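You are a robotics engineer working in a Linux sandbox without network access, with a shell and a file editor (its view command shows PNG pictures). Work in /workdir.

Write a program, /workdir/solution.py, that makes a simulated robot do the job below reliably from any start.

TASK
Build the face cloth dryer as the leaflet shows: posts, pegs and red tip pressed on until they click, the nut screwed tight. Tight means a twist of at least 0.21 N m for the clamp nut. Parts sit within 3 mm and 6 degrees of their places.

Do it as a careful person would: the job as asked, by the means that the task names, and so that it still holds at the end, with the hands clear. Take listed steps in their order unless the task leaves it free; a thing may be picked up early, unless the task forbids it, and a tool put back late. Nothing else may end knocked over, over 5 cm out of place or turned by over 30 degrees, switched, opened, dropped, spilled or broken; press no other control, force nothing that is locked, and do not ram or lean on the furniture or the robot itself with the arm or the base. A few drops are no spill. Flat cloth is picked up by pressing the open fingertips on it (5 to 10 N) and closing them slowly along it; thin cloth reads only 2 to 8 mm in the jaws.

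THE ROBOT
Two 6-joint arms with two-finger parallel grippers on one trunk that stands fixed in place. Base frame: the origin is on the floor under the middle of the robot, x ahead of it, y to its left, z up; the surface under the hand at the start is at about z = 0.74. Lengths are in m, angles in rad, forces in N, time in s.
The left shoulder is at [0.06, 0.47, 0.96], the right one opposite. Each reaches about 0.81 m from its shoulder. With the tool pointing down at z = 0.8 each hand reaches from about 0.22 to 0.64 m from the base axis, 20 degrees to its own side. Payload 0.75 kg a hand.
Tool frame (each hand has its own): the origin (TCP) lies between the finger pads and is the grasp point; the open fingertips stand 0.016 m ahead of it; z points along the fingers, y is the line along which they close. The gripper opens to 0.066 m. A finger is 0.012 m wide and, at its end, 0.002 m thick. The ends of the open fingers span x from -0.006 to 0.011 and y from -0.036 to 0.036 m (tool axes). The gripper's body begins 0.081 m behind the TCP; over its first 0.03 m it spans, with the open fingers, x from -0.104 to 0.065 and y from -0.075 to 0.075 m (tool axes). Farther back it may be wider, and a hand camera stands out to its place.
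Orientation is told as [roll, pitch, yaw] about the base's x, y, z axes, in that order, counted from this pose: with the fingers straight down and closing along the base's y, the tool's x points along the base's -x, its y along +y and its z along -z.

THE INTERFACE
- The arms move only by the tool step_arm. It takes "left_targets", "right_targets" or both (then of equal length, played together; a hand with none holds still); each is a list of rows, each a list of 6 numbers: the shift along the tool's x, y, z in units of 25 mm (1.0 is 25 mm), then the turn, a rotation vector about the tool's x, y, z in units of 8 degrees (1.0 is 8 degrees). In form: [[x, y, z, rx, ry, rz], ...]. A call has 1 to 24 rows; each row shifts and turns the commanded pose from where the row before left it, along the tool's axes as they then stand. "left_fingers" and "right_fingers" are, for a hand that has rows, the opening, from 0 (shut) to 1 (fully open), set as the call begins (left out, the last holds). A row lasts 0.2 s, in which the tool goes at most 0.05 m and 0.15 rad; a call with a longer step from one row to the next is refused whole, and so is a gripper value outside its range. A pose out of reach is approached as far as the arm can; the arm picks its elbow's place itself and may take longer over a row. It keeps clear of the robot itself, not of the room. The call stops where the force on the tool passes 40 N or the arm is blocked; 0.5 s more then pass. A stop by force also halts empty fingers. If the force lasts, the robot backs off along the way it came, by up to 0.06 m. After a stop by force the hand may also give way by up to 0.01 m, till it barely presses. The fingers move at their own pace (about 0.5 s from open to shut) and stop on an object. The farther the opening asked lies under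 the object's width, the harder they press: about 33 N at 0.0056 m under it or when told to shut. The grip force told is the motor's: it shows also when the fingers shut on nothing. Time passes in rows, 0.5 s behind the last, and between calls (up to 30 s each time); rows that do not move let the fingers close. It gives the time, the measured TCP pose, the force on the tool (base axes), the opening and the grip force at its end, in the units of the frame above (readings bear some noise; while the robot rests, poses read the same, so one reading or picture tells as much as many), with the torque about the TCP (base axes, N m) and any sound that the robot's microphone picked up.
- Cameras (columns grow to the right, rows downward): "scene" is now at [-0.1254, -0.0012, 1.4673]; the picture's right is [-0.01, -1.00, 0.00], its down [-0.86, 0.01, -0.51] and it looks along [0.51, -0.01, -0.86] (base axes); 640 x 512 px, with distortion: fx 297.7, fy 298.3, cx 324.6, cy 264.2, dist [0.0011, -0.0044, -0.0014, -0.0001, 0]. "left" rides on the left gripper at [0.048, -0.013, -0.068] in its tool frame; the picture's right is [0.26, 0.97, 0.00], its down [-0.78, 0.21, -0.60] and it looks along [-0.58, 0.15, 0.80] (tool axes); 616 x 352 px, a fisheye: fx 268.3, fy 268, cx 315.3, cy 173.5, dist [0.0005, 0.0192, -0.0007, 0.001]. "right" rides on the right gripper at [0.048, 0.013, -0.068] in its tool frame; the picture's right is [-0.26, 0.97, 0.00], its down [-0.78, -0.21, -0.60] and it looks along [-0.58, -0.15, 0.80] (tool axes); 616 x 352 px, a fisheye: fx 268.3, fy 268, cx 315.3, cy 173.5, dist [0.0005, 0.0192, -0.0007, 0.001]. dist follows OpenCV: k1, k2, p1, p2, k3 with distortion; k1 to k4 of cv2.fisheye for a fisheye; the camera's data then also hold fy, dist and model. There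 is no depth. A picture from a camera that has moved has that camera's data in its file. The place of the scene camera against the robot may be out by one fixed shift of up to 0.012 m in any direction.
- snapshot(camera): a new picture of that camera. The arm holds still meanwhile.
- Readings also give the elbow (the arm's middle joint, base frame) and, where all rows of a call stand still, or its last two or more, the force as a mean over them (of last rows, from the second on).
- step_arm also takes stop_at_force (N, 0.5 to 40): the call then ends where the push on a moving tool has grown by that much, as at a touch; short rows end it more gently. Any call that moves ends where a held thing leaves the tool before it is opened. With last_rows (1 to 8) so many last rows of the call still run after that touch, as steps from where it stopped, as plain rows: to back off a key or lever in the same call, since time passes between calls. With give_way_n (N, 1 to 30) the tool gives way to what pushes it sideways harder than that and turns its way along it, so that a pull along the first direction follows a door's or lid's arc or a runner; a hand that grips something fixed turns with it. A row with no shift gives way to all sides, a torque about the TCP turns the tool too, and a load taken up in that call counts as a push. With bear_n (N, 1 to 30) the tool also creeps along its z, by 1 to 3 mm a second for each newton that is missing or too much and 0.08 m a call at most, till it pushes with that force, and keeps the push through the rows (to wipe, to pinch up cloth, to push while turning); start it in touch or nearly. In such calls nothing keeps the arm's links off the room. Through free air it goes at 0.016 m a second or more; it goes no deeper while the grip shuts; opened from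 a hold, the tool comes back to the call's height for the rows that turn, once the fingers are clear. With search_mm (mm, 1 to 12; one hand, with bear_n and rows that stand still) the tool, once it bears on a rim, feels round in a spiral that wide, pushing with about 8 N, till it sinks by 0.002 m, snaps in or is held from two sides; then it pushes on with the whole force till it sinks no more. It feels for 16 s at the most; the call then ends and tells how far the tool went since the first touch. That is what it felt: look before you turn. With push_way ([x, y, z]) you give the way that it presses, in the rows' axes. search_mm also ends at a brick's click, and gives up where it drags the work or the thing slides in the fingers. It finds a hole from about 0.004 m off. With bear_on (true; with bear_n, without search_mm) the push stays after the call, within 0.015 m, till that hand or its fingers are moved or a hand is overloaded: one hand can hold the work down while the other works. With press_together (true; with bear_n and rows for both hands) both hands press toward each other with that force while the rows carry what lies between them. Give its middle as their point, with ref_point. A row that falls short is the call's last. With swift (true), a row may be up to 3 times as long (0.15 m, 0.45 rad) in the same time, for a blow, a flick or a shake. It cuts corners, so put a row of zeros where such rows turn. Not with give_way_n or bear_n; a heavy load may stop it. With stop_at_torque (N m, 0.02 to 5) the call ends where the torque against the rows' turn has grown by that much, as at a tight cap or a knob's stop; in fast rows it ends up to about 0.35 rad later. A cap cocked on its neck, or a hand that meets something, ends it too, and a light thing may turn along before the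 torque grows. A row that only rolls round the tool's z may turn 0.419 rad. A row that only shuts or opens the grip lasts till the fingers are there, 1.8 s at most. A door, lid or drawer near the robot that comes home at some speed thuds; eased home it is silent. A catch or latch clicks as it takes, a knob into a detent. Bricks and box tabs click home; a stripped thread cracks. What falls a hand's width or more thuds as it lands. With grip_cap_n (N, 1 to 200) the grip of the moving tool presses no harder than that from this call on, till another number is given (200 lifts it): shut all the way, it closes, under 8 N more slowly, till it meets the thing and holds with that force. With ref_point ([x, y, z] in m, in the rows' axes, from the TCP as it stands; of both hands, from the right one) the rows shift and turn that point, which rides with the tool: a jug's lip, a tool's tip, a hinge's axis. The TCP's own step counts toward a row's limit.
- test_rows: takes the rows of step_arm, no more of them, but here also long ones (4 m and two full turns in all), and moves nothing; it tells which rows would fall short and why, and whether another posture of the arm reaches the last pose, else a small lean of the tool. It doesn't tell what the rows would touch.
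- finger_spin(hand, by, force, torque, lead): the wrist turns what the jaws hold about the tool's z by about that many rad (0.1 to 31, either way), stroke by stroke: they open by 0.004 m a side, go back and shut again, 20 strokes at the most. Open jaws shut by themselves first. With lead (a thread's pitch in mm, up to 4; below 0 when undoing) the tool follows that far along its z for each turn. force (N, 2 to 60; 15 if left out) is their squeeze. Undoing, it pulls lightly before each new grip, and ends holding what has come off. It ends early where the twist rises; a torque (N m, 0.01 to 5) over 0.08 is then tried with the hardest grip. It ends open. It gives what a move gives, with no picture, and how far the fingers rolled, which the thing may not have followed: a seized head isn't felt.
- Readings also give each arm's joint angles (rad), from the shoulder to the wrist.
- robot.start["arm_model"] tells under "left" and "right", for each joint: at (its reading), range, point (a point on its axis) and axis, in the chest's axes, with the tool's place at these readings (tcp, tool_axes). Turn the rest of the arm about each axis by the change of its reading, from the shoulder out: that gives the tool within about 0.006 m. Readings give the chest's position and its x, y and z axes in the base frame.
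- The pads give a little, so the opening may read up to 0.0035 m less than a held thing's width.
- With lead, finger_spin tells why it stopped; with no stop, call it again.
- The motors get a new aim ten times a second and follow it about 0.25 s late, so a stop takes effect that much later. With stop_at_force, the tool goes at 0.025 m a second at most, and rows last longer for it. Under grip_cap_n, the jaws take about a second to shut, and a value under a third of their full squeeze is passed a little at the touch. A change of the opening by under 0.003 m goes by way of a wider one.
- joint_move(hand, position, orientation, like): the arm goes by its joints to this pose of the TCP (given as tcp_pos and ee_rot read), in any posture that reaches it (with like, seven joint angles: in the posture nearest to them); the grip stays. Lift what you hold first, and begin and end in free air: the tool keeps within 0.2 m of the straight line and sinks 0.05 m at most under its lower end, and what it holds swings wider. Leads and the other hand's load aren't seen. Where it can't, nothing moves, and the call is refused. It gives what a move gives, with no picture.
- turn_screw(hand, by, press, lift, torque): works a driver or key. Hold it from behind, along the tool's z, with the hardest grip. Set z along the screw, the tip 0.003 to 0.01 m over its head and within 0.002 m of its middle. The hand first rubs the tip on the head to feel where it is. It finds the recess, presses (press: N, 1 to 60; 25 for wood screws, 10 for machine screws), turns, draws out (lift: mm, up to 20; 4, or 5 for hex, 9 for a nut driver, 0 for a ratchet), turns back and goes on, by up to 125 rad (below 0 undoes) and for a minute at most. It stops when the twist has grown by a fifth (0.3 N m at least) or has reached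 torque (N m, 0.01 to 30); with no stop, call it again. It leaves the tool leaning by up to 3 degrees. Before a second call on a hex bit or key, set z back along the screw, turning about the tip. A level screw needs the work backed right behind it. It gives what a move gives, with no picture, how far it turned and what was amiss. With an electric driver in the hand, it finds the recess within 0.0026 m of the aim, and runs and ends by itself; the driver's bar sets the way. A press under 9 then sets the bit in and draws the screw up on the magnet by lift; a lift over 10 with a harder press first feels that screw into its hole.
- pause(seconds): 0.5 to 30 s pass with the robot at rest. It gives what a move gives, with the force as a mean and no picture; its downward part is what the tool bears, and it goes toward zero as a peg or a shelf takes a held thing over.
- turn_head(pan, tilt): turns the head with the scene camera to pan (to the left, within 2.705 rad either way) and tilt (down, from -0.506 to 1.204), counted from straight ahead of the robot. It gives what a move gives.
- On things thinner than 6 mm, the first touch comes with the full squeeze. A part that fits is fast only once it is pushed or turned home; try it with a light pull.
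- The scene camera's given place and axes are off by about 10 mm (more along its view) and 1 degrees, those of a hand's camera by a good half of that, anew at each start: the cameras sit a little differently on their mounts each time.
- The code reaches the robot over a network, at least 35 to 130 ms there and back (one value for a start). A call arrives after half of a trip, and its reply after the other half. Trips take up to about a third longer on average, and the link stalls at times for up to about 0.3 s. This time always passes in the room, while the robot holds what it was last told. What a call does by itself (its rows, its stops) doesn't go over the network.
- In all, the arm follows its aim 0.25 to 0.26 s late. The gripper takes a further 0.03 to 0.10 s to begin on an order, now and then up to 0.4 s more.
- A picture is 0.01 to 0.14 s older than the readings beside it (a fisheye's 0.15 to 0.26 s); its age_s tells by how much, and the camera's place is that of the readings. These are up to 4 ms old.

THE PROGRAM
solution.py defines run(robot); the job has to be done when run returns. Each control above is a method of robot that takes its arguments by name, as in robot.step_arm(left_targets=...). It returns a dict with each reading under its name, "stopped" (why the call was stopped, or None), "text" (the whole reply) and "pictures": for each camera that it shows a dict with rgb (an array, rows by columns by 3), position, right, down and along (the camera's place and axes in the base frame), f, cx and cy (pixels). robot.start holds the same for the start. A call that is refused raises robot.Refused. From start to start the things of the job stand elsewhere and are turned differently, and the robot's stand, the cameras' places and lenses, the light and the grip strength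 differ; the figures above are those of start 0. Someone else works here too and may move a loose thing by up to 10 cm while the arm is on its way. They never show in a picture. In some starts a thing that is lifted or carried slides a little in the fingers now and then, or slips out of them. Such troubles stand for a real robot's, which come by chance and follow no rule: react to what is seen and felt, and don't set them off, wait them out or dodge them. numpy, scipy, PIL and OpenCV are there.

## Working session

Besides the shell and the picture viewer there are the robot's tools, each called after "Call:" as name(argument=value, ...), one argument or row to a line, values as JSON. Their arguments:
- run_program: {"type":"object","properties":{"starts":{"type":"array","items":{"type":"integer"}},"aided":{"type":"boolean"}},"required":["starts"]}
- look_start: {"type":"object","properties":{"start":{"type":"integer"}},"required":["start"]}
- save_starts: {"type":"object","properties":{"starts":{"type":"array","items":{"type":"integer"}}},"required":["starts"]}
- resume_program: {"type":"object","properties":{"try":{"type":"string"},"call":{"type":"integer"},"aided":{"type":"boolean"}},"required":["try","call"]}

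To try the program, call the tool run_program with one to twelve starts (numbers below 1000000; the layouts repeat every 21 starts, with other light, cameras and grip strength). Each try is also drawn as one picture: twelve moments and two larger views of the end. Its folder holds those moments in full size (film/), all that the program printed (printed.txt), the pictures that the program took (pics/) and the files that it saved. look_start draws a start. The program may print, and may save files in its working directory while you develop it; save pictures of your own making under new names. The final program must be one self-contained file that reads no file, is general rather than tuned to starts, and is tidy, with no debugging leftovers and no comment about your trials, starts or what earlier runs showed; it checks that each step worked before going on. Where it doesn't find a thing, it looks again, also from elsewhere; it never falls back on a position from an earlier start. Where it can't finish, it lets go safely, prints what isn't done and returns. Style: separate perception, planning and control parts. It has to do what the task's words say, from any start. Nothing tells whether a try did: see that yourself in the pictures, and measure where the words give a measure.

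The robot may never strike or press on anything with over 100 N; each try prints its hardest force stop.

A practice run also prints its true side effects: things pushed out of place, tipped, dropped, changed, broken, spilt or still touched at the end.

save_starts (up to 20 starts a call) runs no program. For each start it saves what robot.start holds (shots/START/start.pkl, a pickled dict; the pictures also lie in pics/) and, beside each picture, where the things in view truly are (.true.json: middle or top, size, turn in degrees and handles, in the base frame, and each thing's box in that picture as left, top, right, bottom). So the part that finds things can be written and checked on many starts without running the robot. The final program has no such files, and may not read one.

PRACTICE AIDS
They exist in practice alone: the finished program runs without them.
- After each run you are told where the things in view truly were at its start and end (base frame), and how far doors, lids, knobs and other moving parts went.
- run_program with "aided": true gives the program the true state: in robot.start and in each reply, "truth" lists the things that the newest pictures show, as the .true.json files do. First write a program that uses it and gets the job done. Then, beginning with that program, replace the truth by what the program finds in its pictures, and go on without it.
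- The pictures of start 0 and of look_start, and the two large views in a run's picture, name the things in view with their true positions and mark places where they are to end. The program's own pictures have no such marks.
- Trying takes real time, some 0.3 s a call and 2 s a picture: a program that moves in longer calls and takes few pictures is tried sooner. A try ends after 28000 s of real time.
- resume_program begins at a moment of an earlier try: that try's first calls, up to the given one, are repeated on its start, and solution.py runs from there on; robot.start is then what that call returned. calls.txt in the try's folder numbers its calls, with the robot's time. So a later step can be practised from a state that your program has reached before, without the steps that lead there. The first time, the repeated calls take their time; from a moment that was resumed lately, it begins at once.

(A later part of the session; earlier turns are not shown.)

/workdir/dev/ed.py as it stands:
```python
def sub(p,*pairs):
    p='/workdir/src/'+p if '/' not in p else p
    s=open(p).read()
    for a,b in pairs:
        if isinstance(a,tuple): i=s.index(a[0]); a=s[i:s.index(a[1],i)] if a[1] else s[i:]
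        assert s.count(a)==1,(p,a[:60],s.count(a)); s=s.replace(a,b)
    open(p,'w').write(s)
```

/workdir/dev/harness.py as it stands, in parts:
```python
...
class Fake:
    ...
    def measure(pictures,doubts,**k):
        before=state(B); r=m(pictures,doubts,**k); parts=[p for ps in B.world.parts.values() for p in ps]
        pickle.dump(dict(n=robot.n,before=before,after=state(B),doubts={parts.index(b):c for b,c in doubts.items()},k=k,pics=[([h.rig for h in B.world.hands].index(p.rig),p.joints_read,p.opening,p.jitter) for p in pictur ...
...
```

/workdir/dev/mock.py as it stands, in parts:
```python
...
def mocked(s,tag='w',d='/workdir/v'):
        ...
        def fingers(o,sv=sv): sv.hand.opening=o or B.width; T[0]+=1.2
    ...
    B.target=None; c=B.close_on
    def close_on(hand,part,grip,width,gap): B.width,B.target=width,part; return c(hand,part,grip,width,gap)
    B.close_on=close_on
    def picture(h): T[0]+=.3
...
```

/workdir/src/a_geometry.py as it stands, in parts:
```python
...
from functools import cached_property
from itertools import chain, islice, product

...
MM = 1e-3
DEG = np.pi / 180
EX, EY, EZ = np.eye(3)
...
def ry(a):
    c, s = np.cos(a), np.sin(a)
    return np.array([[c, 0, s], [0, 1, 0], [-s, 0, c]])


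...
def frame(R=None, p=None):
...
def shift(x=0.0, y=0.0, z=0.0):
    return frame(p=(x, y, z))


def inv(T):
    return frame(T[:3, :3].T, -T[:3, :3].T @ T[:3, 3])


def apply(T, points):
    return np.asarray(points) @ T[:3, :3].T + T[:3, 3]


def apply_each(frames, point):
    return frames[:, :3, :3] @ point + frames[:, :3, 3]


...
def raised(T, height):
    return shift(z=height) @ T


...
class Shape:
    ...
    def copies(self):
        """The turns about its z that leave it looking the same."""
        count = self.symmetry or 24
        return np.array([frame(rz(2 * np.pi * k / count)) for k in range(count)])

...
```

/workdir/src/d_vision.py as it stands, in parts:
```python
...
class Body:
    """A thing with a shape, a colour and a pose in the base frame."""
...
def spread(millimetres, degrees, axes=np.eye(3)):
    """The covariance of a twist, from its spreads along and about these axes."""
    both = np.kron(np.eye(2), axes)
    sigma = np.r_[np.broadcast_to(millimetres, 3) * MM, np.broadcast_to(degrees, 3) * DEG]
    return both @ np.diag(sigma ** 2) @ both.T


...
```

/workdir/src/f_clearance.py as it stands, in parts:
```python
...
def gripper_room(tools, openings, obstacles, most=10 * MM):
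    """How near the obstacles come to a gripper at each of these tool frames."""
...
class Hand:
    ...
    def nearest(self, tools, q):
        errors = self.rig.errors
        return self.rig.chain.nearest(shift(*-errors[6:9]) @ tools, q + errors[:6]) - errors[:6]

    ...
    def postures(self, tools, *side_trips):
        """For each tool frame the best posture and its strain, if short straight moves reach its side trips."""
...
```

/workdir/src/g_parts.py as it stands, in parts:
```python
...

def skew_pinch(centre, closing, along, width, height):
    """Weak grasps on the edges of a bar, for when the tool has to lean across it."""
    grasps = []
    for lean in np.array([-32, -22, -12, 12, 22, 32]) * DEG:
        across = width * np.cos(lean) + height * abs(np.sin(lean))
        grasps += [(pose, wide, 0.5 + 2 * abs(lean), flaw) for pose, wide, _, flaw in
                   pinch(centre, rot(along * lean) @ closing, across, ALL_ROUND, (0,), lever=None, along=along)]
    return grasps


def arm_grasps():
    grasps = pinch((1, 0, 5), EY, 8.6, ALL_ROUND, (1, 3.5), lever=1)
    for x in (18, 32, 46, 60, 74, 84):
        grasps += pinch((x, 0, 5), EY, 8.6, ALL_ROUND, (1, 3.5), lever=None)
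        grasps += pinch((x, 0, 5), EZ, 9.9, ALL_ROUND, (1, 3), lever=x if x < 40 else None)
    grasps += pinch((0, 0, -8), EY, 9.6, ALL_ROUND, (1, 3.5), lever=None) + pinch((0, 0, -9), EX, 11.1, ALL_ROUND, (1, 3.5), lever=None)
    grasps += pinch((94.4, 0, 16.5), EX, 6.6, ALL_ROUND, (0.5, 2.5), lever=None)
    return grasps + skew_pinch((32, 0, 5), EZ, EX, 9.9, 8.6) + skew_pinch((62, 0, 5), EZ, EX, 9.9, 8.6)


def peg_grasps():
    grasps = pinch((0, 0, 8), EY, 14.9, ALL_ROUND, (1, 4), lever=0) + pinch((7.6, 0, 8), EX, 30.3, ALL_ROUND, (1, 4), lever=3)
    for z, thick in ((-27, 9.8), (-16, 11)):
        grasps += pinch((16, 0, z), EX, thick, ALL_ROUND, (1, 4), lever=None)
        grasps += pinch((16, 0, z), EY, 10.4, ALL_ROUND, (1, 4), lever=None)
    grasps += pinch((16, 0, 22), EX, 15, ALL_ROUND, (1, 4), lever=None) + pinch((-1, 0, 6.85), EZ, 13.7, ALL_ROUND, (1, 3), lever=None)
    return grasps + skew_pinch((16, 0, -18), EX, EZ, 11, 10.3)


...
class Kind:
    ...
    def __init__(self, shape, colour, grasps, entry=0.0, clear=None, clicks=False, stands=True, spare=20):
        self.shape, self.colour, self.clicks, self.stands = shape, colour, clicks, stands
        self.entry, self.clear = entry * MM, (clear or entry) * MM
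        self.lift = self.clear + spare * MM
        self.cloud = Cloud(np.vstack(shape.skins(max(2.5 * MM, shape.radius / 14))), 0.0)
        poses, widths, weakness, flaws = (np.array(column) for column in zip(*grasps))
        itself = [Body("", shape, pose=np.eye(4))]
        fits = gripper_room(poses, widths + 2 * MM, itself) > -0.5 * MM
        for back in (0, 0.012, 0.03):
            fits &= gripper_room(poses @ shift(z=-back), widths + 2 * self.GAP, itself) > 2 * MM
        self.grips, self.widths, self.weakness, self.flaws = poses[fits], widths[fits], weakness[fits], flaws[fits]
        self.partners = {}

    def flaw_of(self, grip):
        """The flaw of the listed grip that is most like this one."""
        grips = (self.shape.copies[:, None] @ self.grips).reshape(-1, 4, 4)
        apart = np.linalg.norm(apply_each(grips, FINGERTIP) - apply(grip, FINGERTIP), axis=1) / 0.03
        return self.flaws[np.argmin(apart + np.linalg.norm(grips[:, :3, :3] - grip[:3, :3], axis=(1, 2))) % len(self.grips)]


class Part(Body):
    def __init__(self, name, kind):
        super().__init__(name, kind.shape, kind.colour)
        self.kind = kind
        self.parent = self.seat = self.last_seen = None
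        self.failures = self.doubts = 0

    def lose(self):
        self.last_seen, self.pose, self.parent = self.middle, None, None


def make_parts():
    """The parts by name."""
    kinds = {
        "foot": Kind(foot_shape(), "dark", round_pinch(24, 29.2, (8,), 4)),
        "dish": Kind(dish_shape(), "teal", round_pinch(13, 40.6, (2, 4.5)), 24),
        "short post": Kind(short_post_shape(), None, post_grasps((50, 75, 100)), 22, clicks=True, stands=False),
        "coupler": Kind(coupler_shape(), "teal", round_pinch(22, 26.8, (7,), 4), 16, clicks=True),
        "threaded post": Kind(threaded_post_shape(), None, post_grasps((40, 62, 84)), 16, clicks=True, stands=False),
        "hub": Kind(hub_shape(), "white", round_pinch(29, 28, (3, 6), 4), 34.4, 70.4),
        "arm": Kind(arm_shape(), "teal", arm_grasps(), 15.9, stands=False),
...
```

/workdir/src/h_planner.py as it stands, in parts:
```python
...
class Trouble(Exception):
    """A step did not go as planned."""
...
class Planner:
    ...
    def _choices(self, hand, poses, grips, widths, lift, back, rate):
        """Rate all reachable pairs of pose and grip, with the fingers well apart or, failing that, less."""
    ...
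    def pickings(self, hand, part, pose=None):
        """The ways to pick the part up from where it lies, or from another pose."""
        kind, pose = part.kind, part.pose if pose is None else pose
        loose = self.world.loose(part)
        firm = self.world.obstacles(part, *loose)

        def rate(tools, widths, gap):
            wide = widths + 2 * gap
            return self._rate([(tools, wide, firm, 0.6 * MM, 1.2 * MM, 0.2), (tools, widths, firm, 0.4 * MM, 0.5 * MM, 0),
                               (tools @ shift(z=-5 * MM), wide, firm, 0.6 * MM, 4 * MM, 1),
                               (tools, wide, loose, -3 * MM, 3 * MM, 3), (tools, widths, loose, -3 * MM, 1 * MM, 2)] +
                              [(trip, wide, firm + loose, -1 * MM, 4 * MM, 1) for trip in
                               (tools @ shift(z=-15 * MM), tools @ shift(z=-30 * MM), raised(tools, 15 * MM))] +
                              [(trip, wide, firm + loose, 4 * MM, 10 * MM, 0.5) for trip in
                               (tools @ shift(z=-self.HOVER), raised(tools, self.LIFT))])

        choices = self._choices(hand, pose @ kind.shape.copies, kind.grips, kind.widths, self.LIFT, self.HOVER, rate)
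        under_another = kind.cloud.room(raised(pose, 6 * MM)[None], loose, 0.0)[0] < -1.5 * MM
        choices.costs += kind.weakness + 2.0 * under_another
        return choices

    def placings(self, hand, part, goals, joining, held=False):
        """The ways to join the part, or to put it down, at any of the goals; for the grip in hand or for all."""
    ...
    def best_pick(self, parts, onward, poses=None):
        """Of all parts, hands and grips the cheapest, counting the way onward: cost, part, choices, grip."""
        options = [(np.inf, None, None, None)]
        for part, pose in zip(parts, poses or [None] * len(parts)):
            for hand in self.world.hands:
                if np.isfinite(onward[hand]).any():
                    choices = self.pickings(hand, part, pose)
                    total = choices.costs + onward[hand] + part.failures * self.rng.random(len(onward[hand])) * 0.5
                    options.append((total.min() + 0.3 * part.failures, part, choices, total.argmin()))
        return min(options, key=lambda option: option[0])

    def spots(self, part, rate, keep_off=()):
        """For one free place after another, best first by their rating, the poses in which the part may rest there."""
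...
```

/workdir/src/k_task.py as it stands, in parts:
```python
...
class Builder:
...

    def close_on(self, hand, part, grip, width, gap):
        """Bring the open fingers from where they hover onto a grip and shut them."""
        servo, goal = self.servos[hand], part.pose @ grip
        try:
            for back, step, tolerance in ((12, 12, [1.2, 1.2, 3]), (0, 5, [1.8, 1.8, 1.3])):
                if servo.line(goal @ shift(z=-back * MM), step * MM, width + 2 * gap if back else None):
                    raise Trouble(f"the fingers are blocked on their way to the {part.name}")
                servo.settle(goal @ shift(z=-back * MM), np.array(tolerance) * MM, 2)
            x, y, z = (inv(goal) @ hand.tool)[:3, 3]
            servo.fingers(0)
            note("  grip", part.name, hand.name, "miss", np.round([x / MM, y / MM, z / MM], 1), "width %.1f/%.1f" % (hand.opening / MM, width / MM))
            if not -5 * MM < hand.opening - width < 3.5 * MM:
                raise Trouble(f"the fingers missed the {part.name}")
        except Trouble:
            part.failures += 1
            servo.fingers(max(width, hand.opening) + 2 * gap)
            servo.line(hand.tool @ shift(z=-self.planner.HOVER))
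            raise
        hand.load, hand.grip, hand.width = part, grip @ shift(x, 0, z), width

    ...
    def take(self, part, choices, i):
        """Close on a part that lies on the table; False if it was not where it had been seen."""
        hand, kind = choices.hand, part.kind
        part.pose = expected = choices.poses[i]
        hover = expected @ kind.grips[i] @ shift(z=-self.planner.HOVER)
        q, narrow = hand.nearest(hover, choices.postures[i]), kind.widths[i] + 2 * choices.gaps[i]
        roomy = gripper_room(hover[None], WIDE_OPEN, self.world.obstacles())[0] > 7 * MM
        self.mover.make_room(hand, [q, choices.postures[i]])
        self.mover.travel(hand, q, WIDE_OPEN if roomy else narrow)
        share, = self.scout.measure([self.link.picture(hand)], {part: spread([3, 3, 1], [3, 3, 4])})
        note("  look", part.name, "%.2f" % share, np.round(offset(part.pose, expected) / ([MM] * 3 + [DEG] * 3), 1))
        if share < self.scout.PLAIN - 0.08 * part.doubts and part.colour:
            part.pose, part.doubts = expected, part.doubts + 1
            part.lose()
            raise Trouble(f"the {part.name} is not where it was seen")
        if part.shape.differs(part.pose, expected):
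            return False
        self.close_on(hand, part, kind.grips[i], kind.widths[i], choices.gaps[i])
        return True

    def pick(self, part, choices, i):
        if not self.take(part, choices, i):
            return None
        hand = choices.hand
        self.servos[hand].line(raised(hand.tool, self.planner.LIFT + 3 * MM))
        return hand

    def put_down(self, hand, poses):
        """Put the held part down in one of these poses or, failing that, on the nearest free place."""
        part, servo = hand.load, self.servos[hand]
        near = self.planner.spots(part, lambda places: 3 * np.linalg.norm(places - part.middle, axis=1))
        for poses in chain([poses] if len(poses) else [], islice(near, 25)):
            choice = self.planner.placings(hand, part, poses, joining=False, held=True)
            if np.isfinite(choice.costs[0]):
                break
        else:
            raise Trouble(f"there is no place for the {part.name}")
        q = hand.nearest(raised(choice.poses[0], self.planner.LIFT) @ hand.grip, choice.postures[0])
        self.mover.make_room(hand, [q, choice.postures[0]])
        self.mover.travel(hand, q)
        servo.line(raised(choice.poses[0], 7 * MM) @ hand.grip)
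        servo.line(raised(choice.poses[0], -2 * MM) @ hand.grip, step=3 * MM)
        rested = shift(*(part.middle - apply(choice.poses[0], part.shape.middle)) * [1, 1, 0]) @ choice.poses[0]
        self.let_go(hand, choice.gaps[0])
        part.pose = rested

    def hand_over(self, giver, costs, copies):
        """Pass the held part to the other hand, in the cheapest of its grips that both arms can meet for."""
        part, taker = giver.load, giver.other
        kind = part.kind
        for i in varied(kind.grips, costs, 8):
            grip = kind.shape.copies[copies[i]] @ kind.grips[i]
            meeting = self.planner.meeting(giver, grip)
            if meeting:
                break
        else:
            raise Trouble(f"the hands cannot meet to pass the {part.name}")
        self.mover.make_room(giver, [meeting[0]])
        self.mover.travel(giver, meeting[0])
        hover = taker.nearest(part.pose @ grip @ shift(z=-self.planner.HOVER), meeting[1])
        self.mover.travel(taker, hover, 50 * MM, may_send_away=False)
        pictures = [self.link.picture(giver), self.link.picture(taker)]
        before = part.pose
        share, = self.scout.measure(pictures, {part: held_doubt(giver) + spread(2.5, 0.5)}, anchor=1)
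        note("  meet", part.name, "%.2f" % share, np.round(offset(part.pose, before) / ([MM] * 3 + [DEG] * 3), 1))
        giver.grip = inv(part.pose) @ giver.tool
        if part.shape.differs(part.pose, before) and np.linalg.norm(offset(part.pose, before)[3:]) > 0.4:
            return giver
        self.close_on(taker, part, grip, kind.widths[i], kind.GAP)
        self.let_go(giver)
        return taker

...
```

```bash
cd /workdir/dev; python - <<'E'
from ed import sub
sub('a_geometry.py',('import chain, islice, product','import islice, product'))
sub('g_parts.py',
('np.array([-32, -22, -12, 12, 22, 32])','np.array([-22, -12, 12, 22])'),
('def skew_pinch','def leaning_pinch'),('grasps + skew_pinch((32, 0, 5), EZ, EX, 9.9, 8.6) + skew_pinch((62, 0, 5), EZ, EX, 9.9, 8.6)','grasps + [grasp for x in (20, 48, 76) for grasp in leaning_pinch((x, 0, 5), EZ, EX, 9.9, 8.6)]'),
('grasps + skew_pinch((16','grasps + leaning_pinch((16'),
(('''        poses, widths, weakness, flaws = (np''','''    def flaw_of'''),'''        poses, widths, weakness, flaws = (np.array(column) for column in zip(*grasps))
        fits = self._fits(poses, widths)
        self.grips, self.widths, self.weakness, self.flaws = poses[fits], widths[fits], weakness[fits], flaws[fits]
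        self.partners = {}

    def _fits(self, poses, widths):
        """Whether the fingers can come round the part to each pose and close to that width."""
        itself = [Body("", self.shape, pose=np.eye(4))]
        fits = gripper_room(poses, widths + 2 * MM, itself) > -0.5 * MM
        for back in (0, 0.012, 0.03):
            fits[fits] = gripper_room(poses[fits] @ shift(z=-back), widths[fits] + 2 * self.GAP, itself) > 2 * MM
        return fits

    @cached_property
    def approaches(self):
        """The ways to take the part from the table: tool frames, widths, costs and the grips that they end in.

        Beside the grips themselves, the fingers may straddle a bar askew: it swings into line as they close.
        """
        ways = [(self.grips, self.widths, self.weakness, np.arange(len(self.grips)))]
        if self.shape.spine is not None:
            tips, steep = apply_each(self.grips, FINGERTIP), np.abs(self.grips[:, 1, 2])
            on_spine = apply(inv(self.shape.spine), tips)
            across = np.abs(self.grips[:, :3, 1] @ self.shape.spine[:3, 2]) < 0.1
            plain = (np.linalg.norm(on_spine[:, :2], axis=1) < 2 * MM) & across & (steep > 0.6) & (steep < 0.9)
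            for angle in np.array([-50, -25, 25, 50]) * DEG:
                left = np.flatnonzero(plain)
                for width in np.arange(16, 50, 3) * MM:
                    poses = np.array([shift(*tips[i]) @ frame(ry(angle), ry(angle) @ -tips[i]) @ self.grips[i] for i in left]).reshape(-1, 4, 4)
                    fits = self._fits(poses, np.full(len(left), width))
                    ways.append((poses[fits], np.full(fits.sum(), width), self.weakness[left[fits]] + 0.5 + abs(angle), left[fits]))
                    left = left[~fits]
        return [np.concatenate(column) for column in zip(*ways)]

'''))
sub('h_planner.py',
('''        choices = self._choices(hand, pose @ kind.shape.copies, kind.grips, kind.widths, self.LIFT, self.HOVER, rate)''',
'''        tools, widths, costs, _ = kind.approaches
        choices = self._choices(hand, pose @ kind.shape.copies, tools, widths, self.LIFT, self.HOVER, rate)'''),
('choices.costs += kind.weakness + 2.0','choices.costs += costs + 2.0'),
('total = choices.costs + onward[hand] + part.failures * self.rng.random(len(onward[hand])) * 0.5',
 'total = choices.costs + onward[hand][part.kind.approaches[3]] + part.failures * self.rng.random(len(choices.costs)) * 0.5'))
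sub('k_task.py',
(('    def close_on','        servo, goal = self'),'''    def close_on(self, hand, part, approach, span, gap, index):
        """Bring the open fingers from where they hover to straddle a span of the part, and shut them in the grip of this index."""
        grip, width = part.kind.grips[index], part.kind.widths[index]
'''),
('servo, goal = self.servos[hand], part.pose @ grip\n','servo, goal = self.servos[hand], part.pose @ approach\n'),
('step * MM, width + 2 * gap if back','step * MM, span + 2 * gap if back'),
('if not -5 * MM < hand.opening - width < 3.5 * MM:','if not width - 5 * MM < hand.opening < span + 3.5 * MM:'),
('servo.fingers(max(width, hand.opening) + 2 * gap)','servo.fingers(max(span, hand.opening) + 2 * gap)'),
('''        hand, kind = choices.hand, part.kind
        part.pose = expected = choices.poses[i]
        hover = expected @ kind.grips[i] @ shift(z=-self.planner.HOVER)
        q, narrow = hand.nearest(hover, choices.postures[i]), kind.widths[i] + 2 * choices.gaps[i]''',
'''        hand = choices.hand
        approach, span, _, index = (column[i] for column in part.kind.approaches)
        part.pose = expected = choices.poses[i]
        hover = expected @ approach @ shift(z=-self.planner.HOVER)
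        q, narrow = hand.nearest(hover, choices.postures[i]), span + 2 * choices.gaps[i]'''),
('self.close_on(hand, part, kind.grips[i], kind.widths[i], choices.gaps[i])','self.close_on(hand, part, approach, span, choices.gaps[i], index)'),
('''        self.close_on(taker, part, grip, kind.widths[i], kind.GAP)''','''        part.pose = part.pose @ kind.shape.copies[copies[i]]
        giver.grip = inv(part.pose) @ giver.tool
        self.close_on(taker, part, kind.grips[i], kind.widths[i], kind.GAP, i)'''),
(('        near = self.planner.spots(part, lambda','        q = hand.nearest(raised(choice'),'''        near = islice(self.planner.spots(part, lambda places: 3 * np.linalg.norm(places - part.middle, axis=1)), 25)
        while True:
            choice = self.planner.placings(hand, part, poses, joining=False, held=True) if len(poses) else None
            if choice and np.isfinite(choice.costs[0]):
                break
            poses = next(near, None)
            if poses is None:
                raise Trouble(f"there is no place for the {part.name}")
'''),
('''        part.pose = rested
''','''        part.pose = rested
        if self.scout.measure([self.link.picture(hand)], {part: spread([4, 4, 1], [3, 3, 6])})[0] < self.scout.SURE:
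            part.pose = rested
'''))
sub('/workdir/dev/mock.py',('def close_on(hand,part,grip,width,gap): B.width,B.target=width,part; return c(hand,part,grip,width,gap)','def close_on(hand,part,a,span,gap,i): B.width,B.target=part.kind.widths[i],part; return c(hand,part,a,span,gap,i)'))
E
python - <<'E'
from harness import *
t=time.time(); P=make_parts(); print({n:(len(p[0].kind.grips),len(p[0].kind.approaches[0])) for n,p in P.items()},time.time()-t)
E
export OMP_NUM_THREADS=1; python pk.py 1 10 12;  timeout 560 python mock.py 1 2 3 4 5 6 > /tmp/m1.txt 2>&1 & timeout 560 python mock.py 7 8 9 10 11 12 > /tmp/m2.txt 2>&1; wait; cat /tmp/m1.txt /tmp/m2.txt
```

```text
{'foot': (56, 56), 'dish': (16, 16), 'short post': (36, 36), 'coupler': (56, 56), 'threaded post': (23, 23), 'hub': (72, 72), 'arm': (1341, 2193), 'cover': (12, 12), 'nut': (30, 30), 'red tip': (28, 28), 'peg': (730, 978)} 1.4713008403778076
1 [('arm', [0.69, 0.1], inf, inf)]
10 [('arm', [0.73, -0.22], inf, inf), ('arm', [0.57, -0.2], 0.1, inf), ('peg', [0.61, -0.26], 0.4, inf)]
12 [('peg', [0.75, -0.55], inf, inf)]
1 427s 53c open [('arm', 1)] meets 3 looks 12 hits [] ['there is no way to take the arm']
2 1066s 57c open [] meets 11 looks 24 hits [] []
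3 328s 78c open [('arm', 4)] meets 0 looks 12 hits ['rack', 'rack'] ['there is no free way for the right arm']
4 1215s 65c open [] meets 13 looks 27 hits ['table', 'table'] []
5 1082s 69c open [] meets 11 looks 23 hits ['table', 'table'] []
6 950s 46c open [('peg', 1)] meets 9 looks 21 hits [] ['no peg is to be found']
7 156s 26c open [('dish', 1)] meets 0 looks 9 hits ['table', 'table', "robot's stand", "robot's stand"] ['the right arm cannot reach there']
8 1404s 79c open [] meets 15 looks 34 hits ['table', 'table', 'rack', 'rack', 'table', 'table'] []
9 400s 64c open [('arm', 4)] meets 2 looks 13 hits [] ['^^^^^^^^^^^^^^^^^^^^^^^^^\n  File "/workdir/src/i_control.py", line 250, in _plan\n    raise Trouble(f"there is no free way for the {hand.name} arm")\ncore.Trouble: there is no free way for the left arm\n', 'there is no free way for the left arm']
10 198s 38c open [('dish', 1)] meets 0 looks 9 hits ['table', 'table'] ['there is no way to take the dish']
11 764s 79c open [('arm', 1)] meets 6 looks 25 hits ['table', 'table', 'board', 'board', 'rack', 'rack', 'table', 'short post', 'short post', 'short post', "robot's stand", "robot's stand"] ['^^^^^^^^^^^^^^^^^^^^^^^^^\n  File "/workdir/src/i_control.py", line 250, in _plan\n    raise Trouble(f"there is no free way for the {hand.name} arm")\ncore.Trouble: there is no free way for the left arm\n', 'there is no free way for the left arm']
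12 771s 70c open [('arm', 2)] meets 5 looks 27 hits ['short post'] ['^^^^^^^^^^^^^^^^^^^^^^^^^\n  File "/workdir/src/i_control.py", line 250, in _plan\n    raise Trouble(f"there is no free way for the {hand.name} arm")\ncore.Trouble: there is no free way for the left arm\n', 'there is no free way for the left arm']
```

```bash
cd /workdir; wc src/*.py dev/*.py
```

```text
   337   1846  14289 src/a_geometry.py
    72    470   3412 src/b_kinematics.py
   179    860   6415 src/c_shapes.py
   445   2660  23442 src/d_vision.py
   291   1935  16254 src/e_search.py
   182   1109   9153 src/f_clearance.py
   162   1138   8626 src/g_parts.py
   369   2533  21461 src/h_planner.py
   270   1403  13012 src/i_control.py
   162    956   8960 src/j_scout.py
   481   2501  23896 src/k_task.py
    54    164   2615 dev/arm0.py
    72    276   4573 dev/core.py
     7     27    294 dev/ed.py
   102    274   6108 dev/fit0.py
    40    168   2352 dev/fv.py
    69    310   4134 dev/harness.py
    26     76   1171 dev/kin0.py
    35    103   1501 dev/lib0.py
    42    160   2878 dev/mock.py
    23    137   1546 dev/pk.py
    18     74    952 dev/rd.py
    19     91   1166 dev/sf.py
    57    206   3769 dev/shapes0.py
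    36    202   2742 dev/sr.py
     8     31    541 dev/sv.py
    27    125   1862 dev/sw.py
    19     63   1162 dev/t1.py
    19     73   1300 dev/t10.py
    15     52    956 dev/t11.py
    18     76   1486 dev/t12.py
    31     90   1964 dev/t13.py
    18     80   1096 dev/t14.py
    22     92   2001 dev/t15.py
    11     50    809 dev/t16.py
    20     92   1324 dev/t17.py
    25    104   1727 dev/t18.py
    11     36    784 dev/t19.py
    12     26    745 dev/t2.py
     9     33    651 dev/t20.py
    12     42    848 dev/t21.py
    11     65    831 dev/t22.py
    26    113   1907 dev/t23.py
    30    158   2236 dev/t3.py
    17     82    958 dev/t30.py
    18     77    981 dev/t4.py
     2      8     93 dev/t40.py
    13     68    785 dev/t41.py
     5     15    363 dev/t42.py
    10     45    643 dev/t43.py
     7     41    660 dev/t44.py
    10     33    884 dev/t45.py
    24     80   1478 dev/t5.py
    12     41    672 dev/t50.py
    11     47    768 dev/t51.py
     9     34    588 dev/t52.py
    28     96   1661 dev/t6.py
    17     57    822 dev/t7.py
    34    103   2071 dev/t8.py
    16     57    832 dev/t9.py
    16     57   1032 dev/top.py
    21     80   1050 dev/view.py
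  4164  22101 225292 total
```

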